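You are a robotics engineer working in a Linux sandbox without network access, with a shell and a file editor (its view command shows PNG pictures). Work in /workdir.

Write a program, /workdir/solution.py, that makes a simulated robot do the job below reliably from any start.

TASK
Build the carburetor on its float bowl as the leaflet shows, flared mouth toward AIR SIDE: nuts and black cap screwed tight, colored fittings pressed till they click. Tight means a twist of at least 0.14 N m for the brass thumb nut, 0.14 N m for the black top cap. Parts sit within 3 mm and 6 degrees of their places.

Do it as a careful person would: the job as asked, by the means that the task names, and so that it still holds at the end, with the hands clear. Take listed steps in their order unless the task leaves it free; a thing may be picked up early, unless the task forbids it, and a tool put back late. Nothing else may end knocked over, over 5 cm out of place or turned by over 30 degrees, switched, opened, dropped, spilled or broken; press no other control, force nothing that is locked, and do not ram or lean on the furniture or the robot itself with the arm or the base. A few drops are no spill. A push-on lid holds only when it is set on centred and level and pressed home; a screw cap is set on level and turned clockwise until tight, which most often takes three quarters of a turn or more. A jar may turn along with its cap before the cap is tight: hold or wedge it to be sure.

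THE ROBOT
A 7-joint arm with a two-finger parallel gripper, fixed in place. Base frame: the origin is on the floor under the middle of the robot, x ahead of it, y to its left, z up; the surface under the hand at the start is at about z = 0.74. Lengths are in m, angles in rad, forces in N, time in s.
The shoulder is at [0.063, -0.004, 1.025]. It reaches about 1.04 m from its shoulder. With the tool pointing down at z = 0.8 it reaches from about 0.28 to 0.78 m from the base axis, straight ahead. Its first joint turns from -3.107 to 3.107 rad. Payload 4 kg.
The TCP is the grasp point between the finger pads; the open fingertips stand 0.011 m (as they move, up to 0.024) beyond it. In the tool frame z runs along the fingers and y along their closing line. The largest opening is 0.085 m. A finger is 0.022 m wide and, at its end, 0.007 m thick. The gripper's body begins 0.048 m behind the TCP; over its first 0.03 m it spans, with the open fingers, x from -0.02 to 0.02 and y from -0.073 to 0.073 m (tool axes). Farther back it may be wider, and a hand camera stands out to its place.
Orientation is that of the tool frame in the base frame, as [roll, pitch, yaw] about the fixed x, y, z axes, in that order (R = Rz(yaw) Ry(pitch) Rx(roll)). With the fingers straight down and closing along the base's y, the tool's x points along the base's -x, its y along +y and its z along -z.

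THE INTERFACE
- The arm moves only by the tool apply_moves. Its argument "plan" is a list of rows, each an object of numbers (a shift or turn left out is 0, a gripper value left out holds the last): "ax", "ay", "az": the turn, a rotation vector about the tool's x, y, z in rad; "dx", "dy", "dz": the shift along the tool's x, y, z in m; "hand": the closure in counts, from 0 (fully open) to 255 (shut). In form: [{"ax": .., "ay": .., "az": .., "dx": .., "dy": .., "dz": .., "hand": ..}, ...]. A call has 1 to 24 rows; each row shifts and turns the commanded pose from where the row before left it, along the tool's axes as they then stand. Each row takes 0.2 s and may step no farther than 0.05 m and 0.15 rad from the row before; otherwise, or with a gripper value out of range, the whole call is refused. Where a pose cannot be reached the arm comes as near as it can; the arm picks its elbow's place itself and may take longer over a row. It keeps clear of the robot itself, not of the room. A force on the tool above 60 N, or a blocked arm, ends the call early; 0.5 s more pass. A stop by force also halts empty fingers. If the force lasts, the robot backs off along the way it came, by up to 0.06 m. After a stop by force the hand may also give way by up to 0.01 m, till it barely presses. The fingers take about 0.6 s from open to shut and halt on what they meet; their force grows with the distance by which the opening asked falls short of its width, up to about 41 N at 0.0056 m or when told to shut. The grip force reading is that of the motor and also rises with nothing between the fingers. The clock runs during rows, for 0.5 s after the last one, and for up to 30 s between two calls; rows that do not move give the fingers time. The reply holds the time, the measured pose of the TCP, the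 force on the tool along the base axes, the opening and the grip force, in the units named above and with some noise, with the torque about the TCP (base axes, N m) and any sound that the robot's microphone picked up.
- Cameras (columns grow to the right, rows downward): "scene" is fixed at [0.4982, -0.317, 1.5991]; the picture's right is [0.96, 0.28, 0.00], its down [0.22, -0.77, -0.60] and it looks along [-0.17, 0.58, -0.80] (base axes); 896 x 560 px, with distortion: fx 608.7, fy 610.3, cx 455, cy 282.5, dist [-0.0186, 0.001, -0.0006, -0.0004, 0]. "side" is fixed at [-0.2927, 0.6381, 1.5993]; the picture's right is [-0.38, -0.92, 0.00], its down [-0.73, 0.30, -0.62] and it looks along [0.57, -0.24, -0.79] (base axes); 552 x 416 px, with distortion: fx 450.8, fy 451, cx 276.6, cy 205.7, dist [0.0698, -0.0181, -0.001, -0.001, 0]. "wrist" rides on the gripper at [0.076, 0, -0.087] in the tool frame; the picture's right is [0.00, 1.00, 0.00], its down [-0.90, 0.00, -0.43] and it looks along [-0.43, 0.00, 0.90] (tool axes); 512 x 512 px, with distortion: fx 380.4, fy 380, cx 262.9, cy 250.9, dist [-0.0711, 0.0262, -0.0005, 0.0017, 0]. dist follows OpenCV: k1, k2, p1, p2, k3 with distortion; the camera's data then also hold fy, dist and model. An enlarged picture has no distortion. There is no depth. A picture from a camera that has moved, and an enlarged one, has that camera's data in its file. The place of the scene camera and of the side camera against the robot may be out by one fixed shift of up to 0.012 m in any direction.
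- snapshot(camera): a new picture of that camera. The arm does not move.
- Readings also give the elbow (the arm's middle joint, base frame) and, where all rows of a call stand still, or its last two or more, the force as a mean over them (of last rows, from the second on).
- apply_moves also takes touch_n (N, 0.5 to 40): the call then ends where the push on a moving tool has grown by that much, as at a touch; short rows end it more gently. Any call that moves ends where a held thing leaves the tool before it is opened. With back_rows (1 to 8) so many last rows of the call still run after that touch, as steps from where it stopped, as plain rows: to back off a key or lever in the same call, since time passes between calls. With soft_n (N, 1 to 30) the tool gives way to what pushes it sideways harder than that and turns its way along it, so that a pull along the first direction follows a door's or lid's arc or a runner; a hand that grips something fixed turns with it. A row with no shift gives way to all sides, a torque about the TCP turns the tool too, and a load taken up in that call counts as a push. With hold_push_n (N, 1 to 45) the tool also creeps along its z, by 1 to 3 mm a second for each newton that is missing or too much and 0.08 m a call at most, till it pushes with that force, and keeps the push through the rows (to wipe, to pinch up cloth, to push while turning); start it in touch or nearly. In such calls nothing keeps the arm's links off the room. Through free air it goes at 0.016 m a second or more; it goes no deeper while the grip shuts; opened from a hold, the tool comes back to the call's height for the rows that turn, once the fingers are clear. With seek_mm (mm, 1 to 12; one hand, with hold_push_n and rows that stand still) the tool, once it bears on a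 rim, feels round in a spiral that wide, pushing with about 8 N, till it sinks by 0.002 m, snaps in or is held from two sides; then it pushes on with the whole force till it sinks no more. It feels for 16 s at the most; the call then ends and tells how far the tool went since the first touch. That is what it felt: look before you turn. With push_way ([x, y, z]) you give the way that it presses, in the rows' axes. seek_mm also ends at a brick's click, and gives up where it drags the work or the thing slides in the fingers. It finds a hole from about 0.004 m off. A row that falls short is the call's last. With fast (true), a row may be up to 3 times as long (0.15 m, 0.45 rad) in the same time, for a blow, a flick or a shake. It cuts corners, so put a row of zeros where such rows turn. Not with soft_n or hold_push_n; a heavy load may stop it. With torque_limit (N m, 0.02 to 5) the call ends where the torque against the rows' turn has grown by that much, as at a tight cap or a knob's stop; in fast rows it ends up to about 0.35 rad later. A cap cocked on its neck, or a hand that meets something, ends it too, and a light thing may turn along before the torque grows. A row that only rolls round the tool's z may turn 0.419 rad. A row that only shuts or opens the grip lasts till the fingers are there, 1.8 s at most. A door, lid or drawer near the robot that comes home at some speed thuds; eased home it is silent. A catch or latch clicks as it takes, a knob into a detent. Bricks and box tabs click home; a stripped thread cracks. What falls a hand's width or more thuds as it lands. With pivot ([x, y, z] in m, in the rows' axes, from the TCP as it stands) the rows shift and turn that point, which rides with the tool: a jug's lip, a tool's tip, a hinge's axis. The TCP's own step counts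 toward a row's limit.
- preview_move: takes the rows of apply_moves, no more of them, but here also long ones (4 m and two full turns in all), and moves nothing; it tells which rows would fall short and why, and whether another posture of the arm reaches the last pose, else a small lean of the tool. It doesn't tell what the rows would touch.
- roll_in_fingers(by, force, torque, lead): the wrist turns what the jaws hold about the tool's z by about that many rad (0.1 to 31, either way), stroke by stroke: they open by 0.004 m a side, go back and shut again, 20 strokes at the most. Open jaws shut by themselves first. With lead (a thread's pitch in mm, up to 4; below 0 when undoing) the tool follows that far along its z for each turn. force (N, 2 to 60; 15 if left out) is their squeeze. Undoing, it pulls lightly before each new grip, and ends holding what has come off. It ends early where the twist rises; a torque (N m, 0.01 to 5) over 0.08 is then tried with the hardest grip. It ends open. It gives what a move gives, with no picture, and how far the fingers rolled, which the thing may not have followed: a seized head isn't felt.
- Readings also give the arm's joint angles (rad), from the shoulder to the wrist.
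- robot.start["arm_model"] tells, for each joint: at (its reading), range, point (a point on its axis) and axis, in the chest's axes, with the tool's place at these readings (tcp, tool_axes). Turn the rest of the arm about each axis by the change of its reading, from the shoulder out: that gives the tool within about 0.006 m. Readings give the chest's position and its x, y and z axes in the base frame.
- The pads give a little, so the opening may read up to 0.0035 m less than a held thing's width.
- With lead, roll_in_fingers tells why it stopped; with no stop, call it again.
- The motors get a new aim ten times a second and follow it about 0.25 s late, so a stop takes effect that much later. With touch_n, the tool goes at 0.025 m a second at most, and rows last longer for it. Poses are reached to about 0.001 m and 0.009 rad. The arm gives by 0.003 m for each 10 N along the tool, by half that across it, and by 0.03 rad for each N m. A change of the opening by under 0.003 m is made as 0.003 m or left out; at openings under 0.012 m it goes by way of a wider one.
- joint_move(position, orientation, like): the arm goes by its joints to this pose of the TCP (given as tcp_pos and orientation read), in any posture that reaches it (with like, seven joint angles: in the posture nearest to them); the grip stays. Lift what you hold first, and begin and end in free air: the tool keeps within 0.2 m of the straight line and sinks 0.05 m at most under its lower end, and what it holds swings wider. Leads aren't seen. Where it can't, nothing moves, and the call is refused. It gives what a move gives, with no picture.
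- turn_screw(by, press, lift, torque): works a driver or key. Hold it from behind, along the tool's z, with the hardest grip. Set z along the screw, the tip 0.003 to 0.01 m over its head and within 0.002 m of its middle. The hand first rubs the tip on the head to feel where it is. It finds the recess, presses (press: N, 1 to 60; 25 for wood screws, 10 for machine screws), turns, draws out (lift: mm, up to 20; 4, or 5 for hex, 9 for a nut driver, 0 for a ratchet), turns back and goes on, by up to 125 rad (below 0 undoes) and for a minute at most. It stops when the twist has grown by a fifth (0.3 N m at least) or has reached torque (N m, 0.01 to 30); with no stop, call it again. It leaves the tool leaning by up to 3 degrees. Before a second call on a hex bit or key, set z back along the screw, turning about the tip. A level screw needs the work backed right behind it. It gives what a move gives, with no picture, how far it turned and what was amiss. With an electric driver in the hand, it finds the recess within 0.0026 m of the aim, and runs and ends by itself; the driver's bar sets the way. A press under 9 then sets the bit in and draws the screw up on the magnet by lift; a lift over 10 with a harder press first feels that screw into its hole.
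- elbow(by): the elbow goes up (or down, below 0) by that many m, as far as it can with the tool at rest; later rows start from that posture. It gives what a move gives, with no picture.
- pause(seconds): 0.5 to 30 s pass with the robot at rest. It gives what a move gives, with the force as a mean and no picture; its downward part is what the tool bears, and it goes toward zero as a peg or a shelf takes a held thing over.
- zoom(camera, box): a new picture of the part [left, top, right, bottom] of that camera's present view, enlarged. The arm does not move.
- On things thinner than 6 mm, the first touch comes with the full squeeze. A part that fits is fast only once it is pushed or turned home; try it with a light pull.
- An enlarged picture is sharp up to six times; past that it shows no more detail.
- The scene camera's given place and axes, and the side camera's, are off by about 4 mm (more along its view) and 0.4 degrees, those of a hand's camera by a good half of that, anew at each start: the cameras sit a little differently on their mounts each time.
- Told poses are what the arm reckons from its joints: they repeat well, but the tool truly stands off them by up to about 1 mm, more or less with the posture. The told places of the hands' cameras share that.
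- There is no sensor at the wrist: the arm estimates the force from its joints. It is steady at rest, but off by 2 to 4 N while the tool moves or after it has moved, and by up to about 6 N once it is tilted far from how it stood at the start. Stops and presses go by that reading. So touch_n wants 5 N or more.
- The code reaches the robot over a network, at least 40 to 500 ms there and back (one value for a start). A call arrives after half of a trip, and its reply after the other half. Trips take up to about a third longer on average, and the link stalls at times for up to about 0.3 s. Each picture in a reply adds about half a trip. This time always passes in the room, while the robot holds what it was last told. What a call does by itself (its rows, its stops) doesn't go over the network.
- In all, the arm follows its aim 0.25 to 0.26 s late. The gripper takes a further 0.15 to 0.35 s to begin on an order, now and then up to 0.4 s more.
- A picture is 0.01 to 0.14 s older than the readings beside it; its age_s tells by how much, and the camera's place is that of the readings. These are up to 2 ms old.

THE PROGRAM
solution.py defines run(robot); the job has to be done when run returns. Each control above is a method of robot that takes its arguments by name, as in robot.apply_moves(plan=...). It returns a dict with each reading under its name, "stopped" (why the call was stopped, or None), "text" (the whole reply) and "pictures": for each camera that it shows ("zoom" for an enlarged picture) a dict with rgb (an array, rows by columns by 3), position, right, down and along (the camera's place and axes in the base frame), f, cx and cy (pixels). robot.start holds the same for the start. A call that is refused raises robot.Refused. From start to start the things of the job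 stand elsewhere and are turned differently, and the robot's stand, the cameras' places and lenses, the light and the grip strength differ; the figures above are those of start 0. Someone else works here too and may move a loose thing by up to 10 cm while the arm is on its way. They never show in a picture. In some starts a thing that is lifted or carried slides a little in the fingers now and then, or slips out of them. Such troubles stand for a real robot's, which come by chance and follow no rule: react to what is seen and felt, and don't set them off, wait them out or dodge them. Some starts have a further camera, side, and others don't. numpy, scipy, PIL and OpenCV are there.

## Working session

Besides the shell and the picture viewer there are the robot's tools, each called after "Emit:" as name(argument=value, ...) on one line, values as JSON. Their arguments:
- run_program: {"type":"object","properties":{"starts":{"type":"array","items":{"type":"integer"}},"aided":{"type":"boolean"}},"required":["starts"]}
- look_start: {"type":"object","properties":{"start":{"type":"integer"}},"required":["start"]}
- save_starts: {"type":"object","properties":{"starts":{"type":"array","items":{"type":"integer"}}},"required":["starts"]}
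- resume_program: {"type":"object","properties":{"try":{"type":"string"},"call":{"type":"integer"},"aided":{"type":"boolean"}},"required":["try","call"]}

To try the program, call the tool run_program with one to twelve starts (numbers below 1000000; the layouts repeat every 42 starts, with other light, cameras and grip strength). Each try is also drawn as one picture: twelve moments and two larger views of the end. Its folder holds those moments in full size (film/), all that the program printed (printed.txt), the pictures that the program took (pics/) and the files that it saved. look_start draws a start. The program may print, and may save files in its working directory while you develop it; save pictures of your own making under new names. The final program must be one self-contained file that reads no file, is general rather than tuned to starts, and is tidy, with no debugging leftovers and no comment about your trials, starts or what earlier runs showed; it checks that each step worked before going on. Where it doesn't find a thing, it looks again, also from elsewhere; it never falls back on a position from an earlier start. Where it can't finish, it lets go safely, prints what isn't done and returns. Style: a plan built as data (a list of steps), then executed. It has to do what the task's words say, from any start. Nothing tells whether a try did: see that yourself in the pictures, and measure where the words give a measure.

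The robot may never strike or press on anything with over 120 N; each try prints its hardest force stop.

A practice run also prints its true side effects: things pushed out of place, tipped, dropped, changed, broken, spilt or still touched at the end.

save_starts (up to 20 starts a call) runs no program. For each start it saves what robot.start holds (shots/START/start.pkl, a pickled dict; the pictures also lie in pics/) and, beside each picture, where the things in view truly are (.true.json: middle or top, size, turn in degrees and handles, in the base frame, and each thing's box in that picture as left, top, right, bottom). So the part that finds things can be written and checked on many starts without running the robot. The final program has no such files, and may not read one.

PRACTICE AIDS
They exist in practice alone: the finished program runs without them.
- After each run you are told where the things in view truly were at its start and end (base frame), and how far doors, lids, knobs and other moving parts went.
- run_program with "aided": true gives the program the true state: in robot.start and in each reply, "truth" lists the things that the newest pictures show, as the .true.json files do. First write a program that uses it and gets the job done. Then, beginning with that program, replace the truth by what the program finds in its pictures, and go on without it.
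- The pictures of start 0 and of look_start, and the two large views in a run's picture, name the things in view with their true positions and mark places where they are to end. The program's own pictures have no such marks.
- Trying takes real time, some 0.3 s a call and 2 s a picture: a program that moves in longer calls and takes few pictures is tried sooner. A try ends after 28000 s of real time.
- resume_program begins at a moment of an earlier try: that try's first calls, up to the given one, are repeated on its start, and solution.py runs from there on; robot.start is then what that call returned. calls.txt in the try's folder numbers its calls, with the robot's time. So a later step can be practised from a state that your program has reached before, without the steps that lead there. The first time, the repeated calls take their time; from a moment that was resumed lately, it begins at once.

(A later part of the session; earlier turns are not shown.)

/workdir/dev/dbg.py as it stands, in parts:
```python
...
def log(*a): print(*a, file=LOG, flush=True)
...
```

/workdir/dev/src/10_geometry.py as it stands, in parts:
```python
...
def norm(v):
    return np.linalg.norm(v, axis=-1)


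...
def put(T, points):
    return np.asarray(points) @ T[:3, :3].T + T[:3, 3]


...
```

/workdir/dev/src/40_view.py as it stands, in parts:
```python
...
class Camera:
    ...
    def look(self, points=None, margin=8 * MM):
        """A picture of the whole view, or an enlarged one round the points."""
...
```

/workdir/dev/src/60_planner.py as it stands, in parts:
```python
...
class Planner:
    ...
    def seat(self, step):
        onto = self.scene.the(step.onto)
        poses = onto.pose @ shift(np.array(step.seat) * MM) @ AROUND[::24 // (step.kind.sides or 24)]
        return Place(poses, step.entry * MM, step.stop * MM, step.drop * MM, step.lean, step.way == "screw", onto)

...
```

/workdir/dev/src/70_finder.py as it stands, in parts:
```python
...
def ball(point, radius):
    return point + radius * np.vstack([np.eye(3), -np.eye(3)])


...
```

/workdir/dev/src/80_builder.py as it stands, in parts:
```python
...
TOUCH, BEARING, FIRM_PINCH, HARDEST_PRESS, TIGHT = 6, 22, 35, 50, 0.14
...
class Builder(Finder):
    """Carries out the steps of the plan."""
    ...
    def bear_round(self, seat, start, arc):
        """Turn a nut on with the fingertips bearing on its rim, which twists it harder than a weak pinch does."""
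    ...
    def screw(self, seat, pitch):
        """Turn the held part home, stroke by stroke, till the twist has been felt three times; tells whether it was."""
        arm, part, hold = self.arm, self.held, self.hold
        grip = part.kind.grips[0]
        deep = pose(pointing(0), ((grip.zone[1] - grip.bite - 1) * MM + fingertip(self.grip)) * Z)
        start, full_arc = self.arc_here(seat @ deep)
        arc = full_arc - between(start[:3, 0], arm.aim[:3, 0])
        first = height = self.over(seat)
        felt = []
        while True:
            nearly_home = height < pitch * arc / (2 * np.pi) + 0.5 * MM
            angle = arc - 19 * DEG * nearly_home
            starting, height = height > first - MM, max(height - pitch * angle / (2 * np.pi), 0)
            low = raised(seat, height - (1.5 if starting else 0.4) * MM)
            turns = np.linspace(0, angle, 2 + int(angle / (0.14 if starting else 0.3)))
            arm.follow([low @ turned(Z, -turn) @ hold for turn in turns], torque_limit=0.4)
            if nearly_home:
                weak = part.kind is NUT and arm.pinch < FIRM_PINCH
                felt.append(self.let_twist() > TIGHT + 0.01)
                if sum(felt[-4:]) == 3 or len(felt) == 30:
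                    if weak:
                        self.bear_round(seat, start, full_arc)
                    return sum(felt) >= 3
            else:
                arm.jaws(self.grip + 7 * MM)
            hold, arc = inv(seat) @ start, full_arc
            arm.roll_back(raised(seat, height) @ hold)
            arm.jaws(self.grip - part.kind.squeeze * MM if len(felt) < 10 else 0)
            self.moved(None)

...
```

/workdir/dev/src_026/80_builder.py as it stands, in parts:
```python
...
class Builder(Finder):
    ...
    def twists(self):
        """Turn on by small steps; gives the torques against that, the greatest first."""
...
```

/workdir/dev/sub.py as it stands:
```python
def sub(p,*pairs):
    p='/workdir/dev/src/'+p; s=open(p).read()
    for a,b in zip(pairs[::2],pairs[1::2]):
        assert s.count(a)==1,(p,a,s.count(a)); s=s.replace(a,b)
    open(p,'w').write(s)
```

```bash
cd /workdir; cp -r dev/src dev/src_040; python3 - <<'EOF'
import sys; sys.path.insert(0,'dev')
from sub import sub
sub('80_builder.py',
'''"""Turn the held part home, stroke by stroke, till the twist has been felt three times; tells whether it was."""''',
'''"""Turn the held part home, stroke by stroke, till the mean twist of six strokes shows it tight; tells whether it did."""''',
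'''        felt = []
''','''        twists = []
''',
'''                felt.append(self.let_twist() > TIGHT + 0.01)
                if sum(felt[-4:]) == 3 or len(felt) == 30:
                    if weak:
                        self.bear_round(seat, start, full_arc)
                    return sum(felt) >= 3
''','''                twists.append(self.let_twist())
                tight = len(twists) >= 6 and min(np.mean(twists[-6:]), np.mean(twists[-3:])) > TIGHT
                if tight or len(twists) == 30:
                    if weak:
                        self.bear_round(seat, start, full_arc)
                    return tight
''',
'''if len(felt) < 10 else 0''','''if len(twists) < 12 else 0''')
EOF
cat > dev/exp/nut11.py <<'EOF'
_lt = Builder.let_twist
def let_twist(self):
    r = _lt(self); part = self.held; aim = self.arm.aim; seat = self.seat_
    self.camera.look(put(seat, ball(.02 * Z, .03))); self.arm.aim = aim
    t = [t for t in TAP.truth if t['name'].split()[-1] == part.kind.name.split()[-1] and norm(np.array(t['centre'][:2]) - seat[:2, 3]) < .01]
    log('# nut', [(x['foot_top_z'][0], x['yaw']) for x in t], '%.2f' % r)
    return r
Builder.let_twist = let_twist
EOF
python3 dev/mk.py -l 5 -x dev/exp/nut11.py; cat dev/src/40_view.py dev/src/50_scene.py
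```

```text
# ----------------------------------------------------------------- pictures

class View:
    """A picture without distortion, with its camera's pose and what the hand hides in it."""

    def __init__(self, picture):
        self.rgb, self.focal, self.centre = picture["rgb"], picture["f"], np.array([picture["cx"], picture["cy"]])
        if picture.get("dist") is not None:
            lens = np.array([[self.focal, 0, picture["cx"]], [0, picture["fy"], picture["cy"]], [0, 0, 1]])
            plain = lens.copy()
            plain[1, 1] = self.focal
            self.rgb = cv2.undistort(self.rgb, lens, np.array(picture["dist"], float), None, plain)
        axes = Rotation.from_matrix(np.array([picture["right"], picture["down"], picture["along"]]).T)
        self.told = self.pose = pose(axes.as_matrix(), picture["position"])
        self.size = np.array(self.rgb.shape[1::-1])
        self.blind, self.tone = np.zeros(self.rgb.shape[:2], np.uint8), np.zeros(3)
        if picture.get("dist") is not None:
            self.blind[~self.rgb.any(2) & ~np.pad(np.ones(self.size[::-1] - 40, bool), 20)] = 1

    @cached_property
    def smooth(self):
        return cv2.GaussianBlur(self.rgb.astype(np.float32), (0, 0), 0.7)

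    @cached_property
    def tint(self):
        """Redness, blueness and lightness of each pixel."""
        red, green, blue = np.log(self.smooth + 10).transpose(2, 0, 1)
        return np.dstack([red - green, blue - green, green])

    @cached_property
    def colours(self):
        """Which pixels can be of which colour, judged against the table's tone."""
        red, blue, light = (self.tint - self.tone).transpose(2, 0, 1)
        mint = (red - 0.3 * light < -0.3) & (blue < 0.1)
        table = (red < 0.1) & (blue < 0.2) & ~mint
        return {"table": table, "mint": mint, "blue": blue > 0.3, "red": (red > 0.95) & (blue > -0.75),
                "teak": (red < 1.05) & (red + 0.15 * np.minimum(blue, 0) > 0.46),
                "brass": (red - 0.1 * np.minimum(blue + 0.3, 0) > 0.15) & (red + 0.1 * blue < 0.48) & (blue + 0.3 * (0.5 - light) < -0.05) & (light > -1.1),
                "wood": (red > 0.24) & (red < 0.5) & (blue < 0.08) & (light > -1.1),
                "steel": (red > 0.08) & (red < 0.36) & (blue > -0.15) & (blue < 0.3) & (light > -1),
                "black": (red > 0.08) & (red < 0.55) & (blue + 0.5 * light > -1.7) & (blue < 0.3) & (light < -0.05)
                & ((blue > -0.1) | (light < -1)),
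                "wire": (red > 0.06) & (red < 0.33) & (blue > -0.05) & (blue < 0.3),
                "dusk": red > 0.12, "no paper": table | (red > 0.6) & (light > -0.8)}

    def patch(self, point, radius, count):
        """The part of the picture within radius of a point, count pixels across."""
        part, at = copy(self), self.pixels(point)
        for cached in ("smooth", "tint", "colours"):
            part.__dict__.pop(cached, None)
        scale = count / (2 * radius * self.focal / self.depth(point))
        warp = np.c_[scale * np.eye(2), count / 2 - scale * at]
        rgb = cv2.GaussianBlur(self.rgb, (0, 0), 0.35 / scale) if scale < 0.6 else self.rgb
        part.rgb = cv2.warpAffine(rgb, warp, (count, count), borderMode=cv2.BORDER_REPLICATE)
        part.blind = cv2.warpAffine(self.blind, warp, (count, count), flags=cv2.INTER_NEAREST, borderValue=1)
        part.focal, part.centre, part.size = scale * self.focal, warp @ (*self.centre, 1), np.array([count, count])
        return part

    def depth(self, points):
        return (points - self.pose[:3, 3]) @ self.pose[:3, 2]

    def pixels(self, points):
        seen = put(inv(self.pose), points)
        return self.focal * seen[..., :2] / np.maximum(seen[..., 2:], 0.005) + self.centre

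    def ground(self, pixels, z):
        """Where the rays of these pixels meet the level z."""
        pixels = np.asarray(pixels, float)
        rays = np.concatenate([(pixels - self.centre) / self.focal, np.ones_like(pixels[..., :1])], -1) @ self.pose[:3, :3].T
        return self.pose[:3, 3] + rays * (z - self.pose[2, 3]) / np.minimum(rays[..., 2:], -1e-3)

    def sample(self, layer, pixels, outside=0):
        spot = np.round(pixels).astype(int)
        inside = ((spot >= 2) & (spot < self.size - 2)).all(-1)
        spot = np.clip(spot, 0, self.size - 1)
        return np.where(inside, layer[spot[..., 1], spot[..., 0]], outside)

    def draw(self, shape, T):
        """The shape's picture, as the number of each pixel's colour in shape.colours (0: not there)."""
        layer = np.zeros(self.blind.shape, np.uint8)
        seen = put(inv(self.pose) @ T, shape.corners)
        at = np.round(8 * (self.focal * seen[:, :2] / np.maximum(seen[:, 2:], 0.005) + self.centre)).astype(np.int32)
        for piece, number in sorted(shape.pieces, key=lambda entry: -seen[entry[0], 2].min()):
            if seen[piece, 2].min() > 0.005:
                cv2.fillConvexPoly(layer, cv2.convexHull(at[piece]), number, shift=3)
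        return layer

    def edges_near(self, spots, ways, reach):
        """For each model edge: its normal in the picture, the way to the best edge there, and that edge's weight."""
        at = self.pixels(spots)
        along = unit(self.pixels(spots + 1e-4 * ways) - at)
        normal = along[:, ::-1] * (1, -1)
        reach = max(reach * self.focal / np.median(self.depth(spots)), 2.5)
        gap = max(0.5, reach / 16)
        count = int(reach / gap) + 3
        steps = np.arange(-count, count + 1) * gap
        profile = 0
        for side in (-1.5, 0, 1.5):
            where = ((at + side * along)[:, None] + steps[:, None] * normal[:, None]).astype(np.float32)
            profile = profile + cv2.remap(self.smooth, where, None, cv2.INTER_CUBIC, borderMode=cv2.BORDER_REPLICATE) / 3
        slope = norm(profile[:, 2:] - profile[:, :-2]) / (2 * gap)
        before, peak, after = slope[:, :-2], slope[:, 1:-1], slope[:, 2:]
        merit = ((peak >= before) & (peak > after)) * np.minimum(peak, 25) ** 0.7 * np.exp(-1.4 * (steps[2:-2] / reach) ** 2)
        best = np.arange(len(spots)), merit.argmax(1)
        between_steps = 0.5 * (before - after)[best] / ((before - 2 * peak + after)[best] - 1e-9)
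        way = steps[2:-2][best[1]] + gap * np.clip(between_steps, -1, 1)
        return normal, way, (merit[best] > 0) * np.clip((peak[best] - 1.5) / 6, 0, 1)


def fit(shape, T, views, slack, axes=np.eye(3), screens=(), reaches=(3, 2, 1.5, 1, 0.7, 0.5, 0.5), mount=None):
    """Move a shape till its edges lie on those in the views.

    slack tells how far it may be off along and about the axes (mm, degrees), and screens are
    (shape, pose) pairs that may hide it. A mount (the camera's error as a twist) is improved too.
    In a single view the apparent size is left free, as it tells too little about the distance.
    Returns the pose and the share of the edges that were met.
    """
    frame = pose(axes, put(T, shape.middle))
    local, move, met = inv(frame) @ T, np.zeros(6), []
    firm = 1 / np.r_[np.maximum(slack, 1e-3) * np.repeat((MM, DEG), 3), np.repeat((3 * MM, 0.3 * DEG), 3), 0.03] ** 2
    for reach in np.array(reaches) * MM:
        A, b, met = np.diag(firm), -firm * np.r_[move, np.zeros(6) if mount is None else mount, 0], []
        for view in views:
            eye = view.pose[:3, 3]
            spots, ways = shape.edges(put(inv(T), eye))
            spots, ways = put(T, spots), ways @ T[:3, :3].T
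            shown = view.sample(view.blind, view.pixels(spots), 1) == 0
            for screen, where in screens:
                shown &= ~screen.hides(put(inv(where), spots), put(inv(where), eye))
            if shown.sum() < 8:
                continue
            spots = spots[shown]
            normal, way, weight = view.edges_near(spots, ways[shown], reach)
            seen = put(inv(view.pose), spots)
            pixel = seen[:, 2] / view.focal
            miss, blur = way * pixel, max(0.3 * MM, 0.8 * np.median(pixel))
            pull = np.c_[normal, -(normal * seen[:, :2]).sum(1) / seen[:, 2]]
            push = pull @ view.pose[:3, :3].T @ axes
            arms = put(inv(frame), spots)
            J = np.c_[push, np.cross(arms, push), -pull, -np.cross(seen, pull), (arms * push).sum(1) * (len(views) == 1)]
            J[:, 6:12] *= mount is not None
            met += list(weight * (abs(miss) < 1.5 * blur))
            weight = weight / (1 + (miss / max(0.3 * reach, 0.6 * blur)) ** 2) * min(1, 40 / len(spots)) / blur ** 2
            A += J.T @ (J * weight[:, None])
            b += J.T @ (weight * miss)
        step = np.linalg.solve(A, b)
        move += step[:6]
        T = frame @ twist(move) @ local
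        if mount is not None:
            mount += step[6:12]
            for view in views:
                view.pose = view.told @ twist(mount)
    return T, np.mean(met) if met else 0.0


class Camera:
    """The camera on the hand."""

    def __init__(self, arm):
        self.arm, self.error, self.tone = arm, np.zeros(6), np.zeros(3)
        self.first = View(arm.robot.start["pictures"]["wrist"])
        self.told, self.count = inv(arm.tool) @ self.first.told, 1

    @property
    def mount(self):
        return self.told @ twist(self.error)

    def gaze(self, point, heading, lean, distance):
        """The tool's pose from which the camera looks at a point."""
        axes = pointing(heading, lean)
        return pose(axes, point - axes @ put(self.mount, distance * Z))

    def look(self, points=None, margin=8 * MM):
        """A picture of the whole view, or an enlarged one round the points."""
        if points is None:
            view = View(self.arm.robot.snapshot(camera="wrist")["pictures"]["wrist"])
        else:
            self.first.pose = self.arm.tool @ self.mount
            at, size = self.first.pixels(points), self.first.size
            side = np.ptp(at, axis=0).max() + 2 * margin * self.first.focal / self.first.depth(points).mean()
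            side = int(np.clip(side, size.min() / 6, size.min()))
            left, top = (int(n) for n in np.clip((at.min(0) + at.max(0) - side) / 2, 0, size - side))
            view = View(self.arm.robot.zoom(camera="wrist", box=[left, top, left + side, top + side])["pictures"]["zoom"])
        self.count += 1
        self.told = self.told @ twist(untwist(inv(self.arm.tool @ self.told) @ view.told) / self.count * (self.count < 20))
        view.pose = view.told @ twist(self.error)
        view.tool = self.arm.aim = self.arm.tool = view.told @ inv(self.told)
        view.blind |= view.draw(hand_shape(self.arm.width), view.tool) > 0
        view.tone = self.tone
        return view


# ---------------------------------------------------------- what stands where

FARTHEST = 1.0


def grown(mask, pixels):
    size = 2 * max(int(round(pixels)), 1) + 1
    return cv2.dilate(mask.astype(np.uint8), cv2.getStructuringElement(cv2.MORPH_ELLIPSE, (size, size))) > 0


def explained(view, things):
    """The pixels that show these things or the hand."""
    known = view.blind > 0
    for thing in things:
        shape, depth = thing.kind.shape, view.depth(thing.middle)
        if depth > 0.03 and (abs(view.pixels(thing.middle) - view.size / 2) < view.size / 2 + 2 * shape.reach * view.focal / depth).all():
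            layer = view.draw(shape, thing.pose)
            known |= grown(layer > 0, max(3 * MM, 0.04 * shape.reach) * view.focal / depth) & np.any(
                [view.colours[colour] for colour in shape.colours if colour in view.colours], axis=0)
            if not any(colour in ("teak", "wood") for colour in shape.colours):
                known |= grown(layer > 0, 2 * MM * view.focal / depth)
    return known


class Outline:
    """Compares a kind's coloured outline with one spot of a picture."""

    def __init__(self, view, kind, point, play, others):
        self.shape = kind.shape
        radius = 1.15 * self.shape.reach + play
        count = int(np.clip(2 * radius / (0.8 * MM), 64, 160))
        self.view, self.pixel = view.patch(point, radius, count), 2 * radius / count
        self.play = max(int(play / self.pixel), 1)
        self.free = ~explained(self.view, others)
        self.masks = {number + 1: self.view.colours[colour] & self.free
                      for number, colour in enumerate(self.shape.colours) if colour in self.view.colours}

    def match(self, T):
        """How well it matches at best near this pose (0 to 1), the share of it in sight, and the pixel of its middle."""
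        def overlap(mask, stencil):
            inner = stencil[self.play:-self.play, self.play:-self.play]
            return cv2.matchTemplate(mask.astype(np.float32), inner.astype(np.float32), cv2.TM_CCORR)

        layer = self.view.draw(self.shape, T)
        inside = np.isin(layer, list(self.masks))
        rim = grown(inside, max(4 * MM, 0.15 * self.shape.reach) / self.pixel) & (layer == 0)
        hit = sum(overlap(mask, layer == number) for number, mask in self.masks.items())
        sight, whole = overlap(self.free, inside), inside.sum() + 1
        score = hit / (0.7 * sight + 0.3 * whole + overlap(np.any(list(self.masks.values()), axis=0), rim))
        row, column = np.unravel_index(score.argmax(), score.shape)
        return score[row, column], sight[row, column] / whole, self.view.pixels(put(T, self.shape.middle)) + (column, row) - self.play

    def settle(self, T):
        """The score and the pose of the best match, with the thing shifted on its level."""
        score, _, pixel = self.match(T)
        middle = put(T, self.shape.middle)
        return score, shift(self.view.ground(pixel, middle[2]) - middle) @ T


def swung(T, shape, angle):
    """The pose turned about the upright through the shape's middle."""
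    return about(put(T, shape.middle), Z, angle) @ T


class Scene:
    """The table, the things known on it, and points on whatever else stands there."""

    def __init__(self):
        self.table, self.things = 0.74, []
        self.top, self.clutter = np.zeros((0, 3)), np.zeros((0, 3))

    def the(self, kind):
        return next((thing for thing in self.things if thing.kind is kind), None)

    def others(self, thing):
        return [other for other in self.things if other is not thing]

    def loose_at(self, thing):
        return [other for other in self.things if other.loose and norm((other.middle - thing.middle)[:2]) < 12 * MM]

    def enter(self, thing):
        """Add a thing, in place of any loose one that was thought to be there."""
        self.things = [other for other in self.things if other not in self.loose_at(thing)] + [thing]

    @contextmanager
    def supposing(self, thing):
        things = self.things
        self.enter(thing)
        try:
            yield
        finally:
            self.things = things

    def hole(self, number):
        rack = self.the(RACK)
        return put(rack.pose, np.array([RACK_HOLES[number], 0, RACK_TOP]) * MM)

    def on_table(self, points, margin=0.0):
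        planes = ConvexHull(self.top[:, :2]).equations
        return (points[..., :2] @ planes[:, :2].T + planes[:, 2]).max(-1) < -margin

    def find_table(self, views):
        """Take the green cells of the table's level for its top; gives the top's tone in these views."""
        cells = grid(np.arange(-1.2, 1.2, 0.02), np.arange(-1.2, 1.2, 0.02), [self.table])
        green, tints = np.zeros(len(cells), bool), []
        for view in views:
            at = view.pixels(cells)
            tint = np.stack([view.sample(view.tint[..., k], at) for k in range(3)], 1)
            here = (tint[:, 0] < -0.05) & (tint[:, 1] < 0) & (tint[:, 2] > 3.8) & (view.sample(view.blind, at, 1) == 0)
            green |= here
            tints.append(tint[here])
        patches, count = ndimage.label(ndimage.binary_opening(green.reshape(120, 120)))
        if count == 0:
            raise Trouble("no table is in sight")
        top = cells[patches.ravel() == 1 + np.bincount(patches.ravel())[1:].argmax()]
        self.top = np.unique(np.vstack([self.top, top]), axis=0)
        return np.median(np.vstack(tints), axis=0)

    def seeds(self, view, kind, others):
        """Pixels amid blobs of the kind's colour that lie on the table, the likeliest first."""
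        known = explained(view, others)
        mask = view.colours[kind.colour] & ~known
        if kind is STAND:
            places = grid(*[np.arange(-FARTHEST, FARTHEST, 0.12)] * 2, [self.table + kind.shape.middle[2]])
            found = view.pixels(places[self.on_table(places, -0.05)])
            return found[view.sample(cv2.blur(mask.astype(np.float32), (15, 15)), found) > 0.5]
        pixel = view.depth(view.ground(view.size / 2, self.table)) / view.focal
        own = 1 + kind.shape.colours.index(kind.colour)
        sample = view.patch(view.ground(view.size / 2, self.table), kind.shape.reach * 1.5, 64)
        area = (sample.draw(kind.shape, shift(view.ground(view.size / 2, self.table)) @ kind.rests[0]) == own).mean()
        area *= (3 * kind.shape.reach / pixel) ** 2
        near, wide = (2 * int(n * kind.shape.reach / pixel) + 1 for n in (0.75, 1.5))
        ground = cv2.blur((view.colours["table"] | known & (view.blind == 0)).astype(np.float32), (wide + 8, wide + 8))
        blobs, seeds = ndimage.label(mask & ~view.colours["table"])[0], []
        apart = (blobs > 0) & (np.bincount(blobs.ravel())[blobs] < near ** 2 * 2)
        for layer in (apart, mask):
            amount = cv2.GaussianBlur(cv2.blur(layer.astype(np.float32), (near, near)), (0, 0), near / 6) * near ** 2
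            peaks = (amount == cv2.dilate(amount, np.ones((near, near)))) & (amount > 0.08 * area) & (ground > 0.3)
            found = np.argwhere(peaks)[np.argsort(-np.minimum(amount[peaks] / area, 0.5) - ground[peaks]), ::-1]
            places = view.ground(found, self.table + kind.shape.middle[2])
            found = found[self.on_table(places, -0.02) & (norm(places[:, :2]) < FARTHEST)][:6]
            seeds += [pixel for pixel in found if all(norm(pixel - other) > near / 4 for other in seeds)]
        return seeds

    def poses_at(self, view, pixel, kind):
        """The rests that a thing can have with its middle at this pixel, and whether it is free to shift there."""
        poses = []
        for support in (0, CRADLE_TOP * MM) if kind is GASKET else (0,):
            for rest in kind.rests:
                middle = view.ground(pixel, self.table + support + put(rest, kind.shape.middle)[2])
                if support or not any(fixed.kind in (BOWL, RACK, CRADLE) and fixed.covers(middle) for fixed in self.things):
                    poses.append(shift((*middle[:2], self.table + support)) @ rest)
        for number in range(len(RACK_HOLES)) if kind.peg and self.the(RACK) else ():
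            T = shift(self.hole(number) - kind.peg * MM * Z)
            head = put(T, kind.shape.middle * 1.4)
            if norm(view.ground(pixel, head[2]) - head) < 20 * MM:
                poses.append(T)
        return poses

    def match_at(self, view, pixel, kind, others):
        """The best pose for each way to rest at this pixel, as things with their scores."""
        shape, found = kind.shape, []
        for T in self.poses_at(view, pixel, kind):
            play = 4 * MM + (0 if kind.peg and T[2, 2] > 0.99 else 0.5 * shape.reach)
            rounds = [np.arange(0, 180 if kind.sides == 2 else 360, 15), (-10, -5, 0, 5, 10), (-3, 0, 3)]
            for angles in [(0,)] if kind.sides == 0 and abs(T[2, 2]) > 0.99 else rounds:
                outline = Outline(view, kind, put(T, shape.middle), play, others)
                score, T = max((outline.settle(swung(T, shape, angle * DEG)) for angle in angles), key=lambda pair: pair[0])
                play = max(0.4 * play, 3 * MM)
            found.append(Thing(kind, T, score))
        return found

    def spot(self, kind, views, others):
        """Likely places of a thing of this kind, the best first."""
        found, tried = [], []
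        seeds = [(view, pixel) for view in views for pixel in self.seeds(view, kind, others)]
        for view, pixel in sorted(seeds, key=lambda seed: norm(seed[1] - seed[0].size * (0.5, 0.4))):
            place = view.ground(pixel, self.table + kind.shape.middle[2])
            if sum(norm(place - earlier) < 0.6 * kind.shape.reach for earlier in tried) < 2:
                tried.append(place)
                found += [thing for thing in self.match_at(view, pixel, kind, others) if thing.score > 0.25]
        found = sorted(found, key=lambda thing: -thing.score)[:20]
        for thing in found:
            thing.score = self.likeness(thing, views, others)
        return sorted(found, key=lambda thing: -thing.score)

    def likeness(self, thing, views, others):
        """How well the views that show its place agree with a thing (0 to 1)."""
        total, weights = 0, 0.1
        for view in views:
            if view.depth(thing.middle) > 0.05 and (abs(view.pixels(thing.middle) / view.size - 0.5) < 0.5).all():
                score, sight, _ = Outline(view, thing.kind, thing.middle, 3 * MM, others).match(thing.pose)
                total, weights = total + sight ** 2 * score, weights + sight ** 2
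        return total / weights

    def find_stand(self, views, steady):
        """A leaflet stand whose edges show in the steady views and which covers no bare table, or None."""
        found = []
        for guess in self.spot(STAND, views, self.things)[:6:2]:
            for aside, angle in ((0, 0), (80, 0), (-80, 0), (0, 15), (0, -15)):
                T, met = fit(STAND.shape, guess.pose @ shift(aside * MM * X) @ turned(Z, angle * DEG), steady,
                             (30, 30, 0, 0, 0, 5), reaches=(30, 30, 20, 20, 10, 10, 5, 3, 2))
                bare = np.concatenate([view.colours["no paper"][(view.draw(STAND.shape, T) > 0) & (view.blind == 0)] for view in steady])
                found.append(Thing(STAND, T, met - 10 * bare.sum() / (len(bare) + 1), False))
        return max((stand for stand in found if stand.score > 0.45), key=lambda stand: stand.score, default=None)

    def carve(self, views):
        """Keep as clutter the space over the table that no view shows to be free."""
        cell = 10 * MM
        low, high = self.top.min(0), self.top.max(0)
        axes = np.arange(low[0], high[0], cell), np.arange(low[1], high[1], cell), self.table + np.arange(cell / 2, 0.34, cell)
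        points = grid(*axes)
        left = np.flatnonzero(np.repeat(self.on_table(points[::len(axes[2])], 0.02), len(axes[2])))
        for view, doubt in views:
            free = view.colours["table"] & (view.blind == 0)
            for thing in self.things:
                free |= grown(view.draw(thing.kind.shape, thing.pose), doubt * view.focal / max(view.depth(thing.middle), 0.2))
            free = cv2.morphologyEx(free.astype(np.uint8), cv2.MORPH_CLOSE, np.ones((2, 2))) & (view.blind == 0)
            room = view.sample(cv2.distanceTransform(free, cv2.DIST_L2, 3), view.pixels(points[left]))
            left = left[room * view.depth(points[left]) / view.focal < doubt]
        solid = np.zeros([len(axis) for axis in axes], bool)
        solid.flat[left] = True
        solid = np.logical_and.accumulate(solid, axis=2)
        self.clutter = points[(solid & ~ndimage.binary_erosion(solid)).ravel()]
```

```bash
cd /workdir; cat dev/src/60_planner.py
```

```text
# ------------------------------------------------------- grasps and free ways

HOVER, SPARE = 65 * MM, 11 * MM
MARGINS = (5 * MM, 2.5 * MM, 0.8 * MM)
AROUND = np.array([turned(Z, k * 15 * DEG) for k in range(24)])


def raised(T, height):
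    return shift(height * Z) @ T


def backed(T, distance):
    return T @ shift(-distance * Z)


def lowest(shape, T):
    return put(T, shape.corners)[:, 2].min()


class Space:
    """What the hand has to keep clear of."""

    def __init__(self, scene, without=None):
        self.table = scene.table
        skins = [put(thing.pose, thing.kind.shape.skin) for thing in scene.others(without)]
        self.points = np.vstack([scene.clutter, *skins]).astype(np.float32)

    def gap(self, T, hand, enough):
        """The least distance between the hand at this pose and the things, up to enough."""
        corners = put(T, hand.corners)
        low, high = (corners.min(0) - enough).astype(np.float32), (corners.max(0) + enough).astype(np.float32)
        near = self.points[self.points[:, 2] > low[2]]
        for k in (0, 1):
            near = near[(near[:, k] > low[k]) & (near[:, k] < high[k])]
        near = put(inv(T), near)
        near = near[((near > hand.corners.min(0) - enough) & (near < hand.corners.max(0) + enough)).all(1)]
        for low, high, _ in hand.blocks if len(near) else ():
            enough = min(enough, norm(np.maximum(np.maximum(low - near, near - high), 0)).min())
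        return enough

    def clear(self, poses, hand, margin):
        return all(lowest(hand, T) > self.table + 0.8 * MM and self.gap(T, hand, margin) >= margin for T in poses)


@dataclass
class Grasp:
    """The tool's pose in a part's frame. Grasps with the same key differ by a turn about a round part's axis only.

    give: how much narrower the part can get by turning between the shutting fingers.
    """
    pose: np.ndarray
    width: float
    lean: float = 0
    cost: float = 0
    key: tuple = ()
    give: float = 0


@cache
def grasps_of(kind):
    grasps = []
    for grip in kind.grips:
        first, last = grip.zone
        stretch = np.linspace(first, last, 41)
        lines = [level(k * 15 * DEG) for k in range(24)] if grip.across is None else [grip.across, -grip.across]
        for lean, height, past in product(range(-180, 180, 15), np.arange(first - 5, last + 6, 1.5), (-2.5, -1.2, 0, 2.5, 4, 6)):
            sin, cos = np.sin(lean * DEG), np.cos(lean * DEG)
            if past and abs(sin) < 0.6:
                continue
            behind_tip, aside = (stretch - height) * cos + past, (stretch - height) * sin
            covered = (behind_tip > 1.2) & (behind_tip < 36) & (abs(aside) < 10)
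            bite = covered.mean() * (last - first)
            if bite < 0.5 * grip.bite or bite > grip.bite + 12:
                continue
            cost = 1.5 * max(1 - bite / grip.bite, 0) + 0.03 * max(bite - grip.bite, 0) + 0.3 * (grip is not kind.grips[0])
            cost += 0.5 * max(1 - behind_tip[covered].mean() / 4, 0)
            if abs(sin) > 0.6:
                cost += 0.02 * abs(stretch[covered].mean() - np.clip(kind.shape.middle[2] / MM, first, last))
            for number, line in enumerate(lines):
                along = sin * np.cross(line, Z) - cos * Z
                point = height * MM * Z + (past * MM - fingertip(grip.width * MM)) * along
                key = (grip.width, lean, height, past, number if kind.sides == 1 else 0)
                grasps.append(Grasp(pose(np.c_[np.cross(line, along), line, along], point), grip.width * MM, abs(lean), cost, key))
    length = 2 * kind.shape.middle[2]
    for along, line, past in product(AROUND[:, :3, 0], (Z, -Z), (0, 2, 4, 6)) if kind.sides == 0 else ():
        point = length / 2 * Z + (past * MM - fingertip(length)) * along
        grasps.append(Grasp(pose(np.c_[np.cross(line, along), line, along], point), length, 90, 1.4 - 0.15 * past, ("ends", past, line[2])))
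    return grasps


def squared(thing):
    """The same thing in the frame that suits planning: the upper end up if both are alike, y level if it is round."""
    T, kind = thing.pose, thing.kind
    if kind.reversible and T[2, 2] < -0.3:
        T = reversed_pose(kind, T)
    if kind.sides == 0 and abs(T[2, 2]) < 0.9:
        side = unit(np.cross(Z, T[:3, 2]))
        T = pose(np.c_[np.cross(side, T[:3, 2]), side, T[:3, 2]], T[:3, 3])
    return T


def reversed_pose(kind, T):
    return T @ shift(2 * kind.shape.middle[2] * Z) @ turned(X, np.pi)


@dataclass
class Place:
    """Poses that would all do for a part; the rest is as in Step, but in m."""
    poses: np.ndarray
    entry: float = 0
    stop: float = 0
    drop: float = 0
    lean: float = 180
    screwed: bool = False
    onto: Thing = None


class Planner:
    def __init__(self, arm, scene):
        self.arm, self.scene = arm, scene

    def seat(self, step):
        onto = self.scene.the(step.onto)
        poses = onto.pose @ shift(np.array(step.seat) * MM) @ AROUND[::24 // (step.kind.sides or 24)]
        return Place(poses, step.entry * MM, step.stop * MM, step.drop * MM, step.lean, step.way == "screw", onto)

    def free_spots(self, thing, reach):
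        """Roomy spots on the table at about this reach, the best first."""
        spots = self.scene.top[self.scene.on_table(self.scene.top, 0.06)]
        off = abs(norm((spots - self.arm.shoulder)[:, :2]) - reach)
        spots, off = spots[off < 0.13], off[off < 0.13]
        room = cKDTree(Space(self.scene, thing).points[:, :2]).query(spots[:, :2])[0]
        order = np.argsort(0.3 * off + 0.03 * norm(spots - thing.middle) - np.minimum(room, 0.11))
        chosen = []
        for spot, free in zip(spots[order], room[order]):
            if free > thing.kind.shape.reach + 0.015 and all(norm(spot - other) > 0.08 for other in chosen):
                chosen.append(np.r_[spot[:2], self.scene.table])
        return chosen[:4]

    def leads_on(self, thing, T, places):
        """Whether a part at this pose could be taken on to one of the places with room to spare."""
        present, thing.pose = thing.pose, T
        onward = self.grasp(thing, places, MARGINS[:1])
        thing.pose = present
        return onward is not None

    def upright_places(self, thing, seat):
        """Places to stand a part up from which it can go to its seat, the best first."""
        kind, rack, places = thing.kind, self.scene.the(RACK), []
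        for number in (1, 2, 3) if 0 < kind.peg < 20 else (0,) if kind.peg else ():
            hole = self.scene.hole(number)
            if all(norm((other.middle - hole)[:2]) > 15 * MM for other in self.scene.things if other is not rack):
                places.append(Place(shift(hole - kind.peg * MM * Z) @ AROUND, kind.peg * MM, drop=0.5 * kind.peg * MM, onto=rack))
        for spot in self.free_spots(thing, 0.52) if UPRIGHT in kind.tilts else ():
            facing = shift(spot) @ turned(Z, self.arm.outward(spot)) @ AROUND @ kind.rests[0]
            places += [Place(facing, drop=MM)] if kind.sides == 0 else [Place(T[None]) for T in facing[::6]]
        return (place for place in places if self.leads_on(thing, place.poses[0], [seat]))

    def lying_places(self, thing, seat):
        """Places to lay a part down from which it can go to its seat or be stood up."""
        rests = [rest for rest in thing.kind.rests if abs(rest[2, 2]) < 0.5]
        for rest, spot, aside in product(rests, self.free_spots(thing, 0.6), (0, -45, 45, -90, 90)):
            T = shift(spot) @ turned(Z, self.arm.outward(spot) + np.pi + aside * DEG - heading_of(rest[:3, 2])) @ rest
            if self.leads_on(thing, T, chain([seat], self.upright_places(thing, seat))):
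                yield Place(T @ AROUND if thing.kind.sides == 0 else T[None], drop=MM)

    def next_move(self, thing, step):
        """The grasp and the place for a part's next move toward its seat, or None."""
        seat = self.seat(step)
        for margins in (MARGINS[:2], MARGINS[2:]):
            for places in ([seat], islice(self.upright_places(thing, seat), 4), islice(self.lying_places(thing, seat), 4)):
                if move := self.grasp(thing, places, margins):
                    return move
            if move := self.pinch(thing, margins[-1]):
                return move
        return None

    def arcs(self, T, width, space, margin, rise=0.0):
        """The free turns of the hand about its own axis here that will do for screwing: the first pose and the angle of each."""
        middle = T @ turned(Z, self.arm.solve(T)[0][0, 6])
        angles = np.arange(-150, 151, 10) * DEG
        hand = releasing_shape(width)
        poses = [middle @ turned(Z, angle) for angle in angles]
        free = [reached and space.clear([P], hand, margin) and self.arm.reaches(raised(P, rise))[0]
                for P, reached in zip(poses, self.arm.reaches(poses))]
        runs = [run for run, in ndimage.find_objects(ndimage.label(free)[0])]
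        return [(poses[run.start], np.ptp(angles[run])) for run in runs if np.ptp(angles[run]) > 35 * DEG]

    def delivery(self, place, hold, width, space, margin):
        """The part's pose at a place for this hold (the tool in the part's frame), and how far over it the hand stays clear."""
        tools = place.poses @ hold
        over = np.array([raised(T, place.entry + 15 * MM) for T in tools])
        cost = self.arm.solve(tools)[1] + self.arm.solve(over)[1] + np.where(tools[:, 2, 2] < -0.3, 0, np.inf)
        hand = releasing_shape(width)
        if place.screwed and np.isfinite(cost.min()):
            arcs = self.arcs(tools[cost.argmin()], width, space, margin, place.entry + 15 * MM)
            return (max(arcs, key=lambda arc: round(arc[1], 2))[0] @ inv(hold), 0) if arcs else None
        for k in np.argsort(cost)[:np.isfinite(cost).sum()]:
            if space.clear([raised(tools[k], place.drop), over[k], backed(over[k], 30 * MM)], hand, margin):
                height = place.drop
                while height > 0 and space.clear([raised(tools[k], max(height - MM, 0))], hand, min(margin, 1.5 * MM)):
                    height = max(height - MM, 0)
                return place.poses[k], height
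        return None

    def fingertips_on(self, part):
        """The tool's pose at which the shut fingers stand on top of a part, with most room round them."""
        space, top = Space(self.scene, part), put(part.pose, part.kind.shape.top * Z)
        tools = np.array([pose(pointing(heading), top + fingertip(0) * Z) @ shift(aside * MM * Y)
                          for heading, aside in product(np.arange(0, 360, 15) * DEG, (0, -3, 3))])
        room = np.array([space.gap(raised(T, -2 * MM), hand_shape(0), 4 * MM) for T in tools])
        cost = self.arm.solve(tools)[1] + 0.1 * between(tools[:, :3, 0], self.arm.tool[:3, 0]) + (0.4 * norm(tools[:, :2, 3] - top[:2]) - room) / MM
        return tools[cost.argmin()]

    def way_out(self, thing, T):
        """The tool's poses that take a gripped part off its rest."""
        racked = thing.kind.peg and thing.pose[2, 2] > 0.9
        up = raised(T, (thing.kind.peg * bool(racked) + 10) * MM)
        return [up, backed(up, 35 * MM)]

    def grasp(self, thing, places, margins=MARGINS):
        """The best grasp with which a part can be taken and brought to one of the places, and that place; or None."""
        frames = [squared(thing)]
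        if thing.kind.reversible and abs(frames[0][2, 2]) < 0.3:
            frames.append(squared(Thing(thing.kind, reversed_pose(thing.kind, frames[0]))))
        options = [(frame, grasp) for frame in frames for grasp in grasps_of(thing.kind)]
        tools = np.array([frame @ grasp.pose for frame, grasp in options])
        kept = np.flatnonzero((tools[:, 2, 2] < -0.4) & (abs(tools[:, 2, 1]) < 0.52))
        tools, lean = tools[kept], np.arccos(-tools[kept, 2, 2].clip(-1, 1))
        cost = np.array([options[k][1].cost for k in kept]) + 0.5 * lean ** 2 + 0.3 * (lean > 0.1) + 2.5 * abs(tools[:, 2, 1])
        cost += self.arm.solve(tools)[1]
        cost[~self.arm.reaches(tools @ shift(-HOVER * Z))] = np.inf
        for width in {grasp.width for _, grasp in options}:
            tips = np.vstack([hand_shape(width).corners, hand_shape(width + SPARE).corners])
            low = (tools[:, 2, :3] @ tips.T).min(1) + tools[:, 2, 3] < self.scene.table + 0.8 * MM
            cost[low & np.array([options[k][1].width == width for k in kept])] = np.inf
        around, without = Space(self.scene), Space(self.scene, thing)

        @cache
        def takes(k, margin):
            width = options[kept[k]][1].width
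            out, hand = self.way_out(thing, tools[k]), hand_shape(width + SPARE)
            return (without.clear([backed(tools[k], back * HOVER) for back in (0, 0.25, 0.6, 1)] + out, hand, margin)
                    and self.arm.reaches(out).all() and around.clear([tools[k]], hand, 0.8 * MM))

        order = np.argsort(cost)[:np.isfinite(cost).sum()]
        for place in places if any(takes(k, margins[-1]) for k in order) else ():
            for margin in margins:
                delivered = {}
                for k in order:
                    frame, grasp = options[kept[k]]
                    if grasp.lean > place.lean or delivered.get(grasp.key) is False or not takes(k, margin):
                        continue
                    delivered[grasp.key] = self.delivery(place, grasp.pose, grasp.width, without, min(margin, 2 * MM)) is not None
                    if delivered[grasp.key]:
                        thing.pose = frame
                        return grasp, place
        return None

    def pinch(self, thing, margin):
        """Any grasp that will lift a hemmed-in part off the table, and a place for it in the open; or None."""
        around, without, table = Space(self.scene), Space(self.scene, thing), self.scene.table
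        middle, corners, narrowest = thing.middle, thing.corners, min(grip.width for grip in thing.kind.grips) * MM
        if corners[:, 2].min() > table + 3 * MM or norm((without.points - middle)[:, :2]).min() > 0.07:
            return None
        grasps = []
        for heading, lean, roll, aside in product(range(0, 360, 15), (0, -15, 15, -30, 30), (0, -10, 10), (0, -4, 4, -8, 8)):
            axes = pointing(heading * DEG, lean * DEG) @ spin(X, roll * DEG)
            span = (corners - middle) @ axes[:, 1]
            width = round(np.ptp(span), 3)
            if width + SPARE > WIDEST:
                continue
            tools = (pose(axes, middle + axes @ (aside * MM, span.min() + width / 2, past * MM - fingertip(width))) for past in (5, 3, 1))
            for T in islice((T for T in tools if lowest(hand_shape(width + SPARE), T) > table + 1.5 * MM), 1):
                cost = 0.1 * abs(aside) + 0.01 * abs(lean) + 0.03 * abs(roll) + 0.05 * (T[2, 3] - table) / MM
                grasps.append(Grasp(inv(thing.pose) @ T, width, cost=cost, give=max(width - narrowest, 0)))
        turns = np.array([swung(thing.pose, thing.kind.shape, k * 15 * DEG) for k in range(24)])
        places = [Place(shift((spot - middle) * (1, 1, 0)) @ turns, drop=MM) for spot in self.free_spots(thing, 0.55)]
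        for room, grasp in product((2 * margin, margin), sorted(grasps, key=lambda grasp: grasp.cost)):
            T, hand = thing.pose @ grasp.pose, hand_shape(grasp.width + SPARE)
            way = [backed(T, back * HOVER) for back in (0, 0.25, 0.6, 1)] + self.way_out(thing, T)
            if without.clear(way, hand, room) and around.clear([T], hand, 0.8 * MM) and self.arm.reaches(way).all():
                for place in places:
                    if self.delivery(place, grasp.pose, grasp.width, without, 2 * MM):
                        return grasp, place
        return None

    def route(self, goal, hand, held):
        """Poses to go by, joint by joint, so as to come to the goal without touching anything."""
        arm, space = self.arm, Space(self.scene, held)
        ends = [space.gap(T, hand, 0.03) for T in (arm.aim, goal)]

        def lifted(T, height, radius):
            T = raised(T, max(self.scene.table + height - lowest(hand, T), 0))
            inward = -level(arm.outward(T[:3, 3]))
            T = shift(inward * max(norm((T[:3, 3] - arm.shoulder)[:2]) - radius, 0)) @ T
            return next((P for P in (shift(inward * k * 0.02) @ T for k in range(20)) if arm.reaches(P)[0]), T)

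        def passes(T, margin):
            near = [0.6 * gap + 0.15 * norm((T - end)[:3, 3]) for gap, end in zip(ends, (arm.aim, goal))]
            return space.clear([T], hand, min(margin, *near))

        short = norm((goal - arm.aim)[:2, 3]) < 0.1 or min(lowest(hand, arm.aim), lowest(hand, goal)) > self.scene.table + 0.09
        ways = [[goal]] if short else []
        for height, radius in ((0.1, 1), (0.16, 1), (0.16, 0.45), (0.22, 1), (0.22, 0.45), (0.36, 1), (0.36, 0.45)):
            way = [lifted(arm.aim, height, radius), lifted(goal, height, radius), goal]
            ways.append([T for T, same in zip(way, (arm.aim, goal, None)) if same is None or norm((T - same)[:3, 3]) > 5 * MM])
        for margin, way in product((0.02, 0.008, 0.002), ways):
            if arm.reaches(way).all() and all(passes(T, margin) for T in arm.swing(way)):
                return way
        raise Trouble("no free way for the hand")
```

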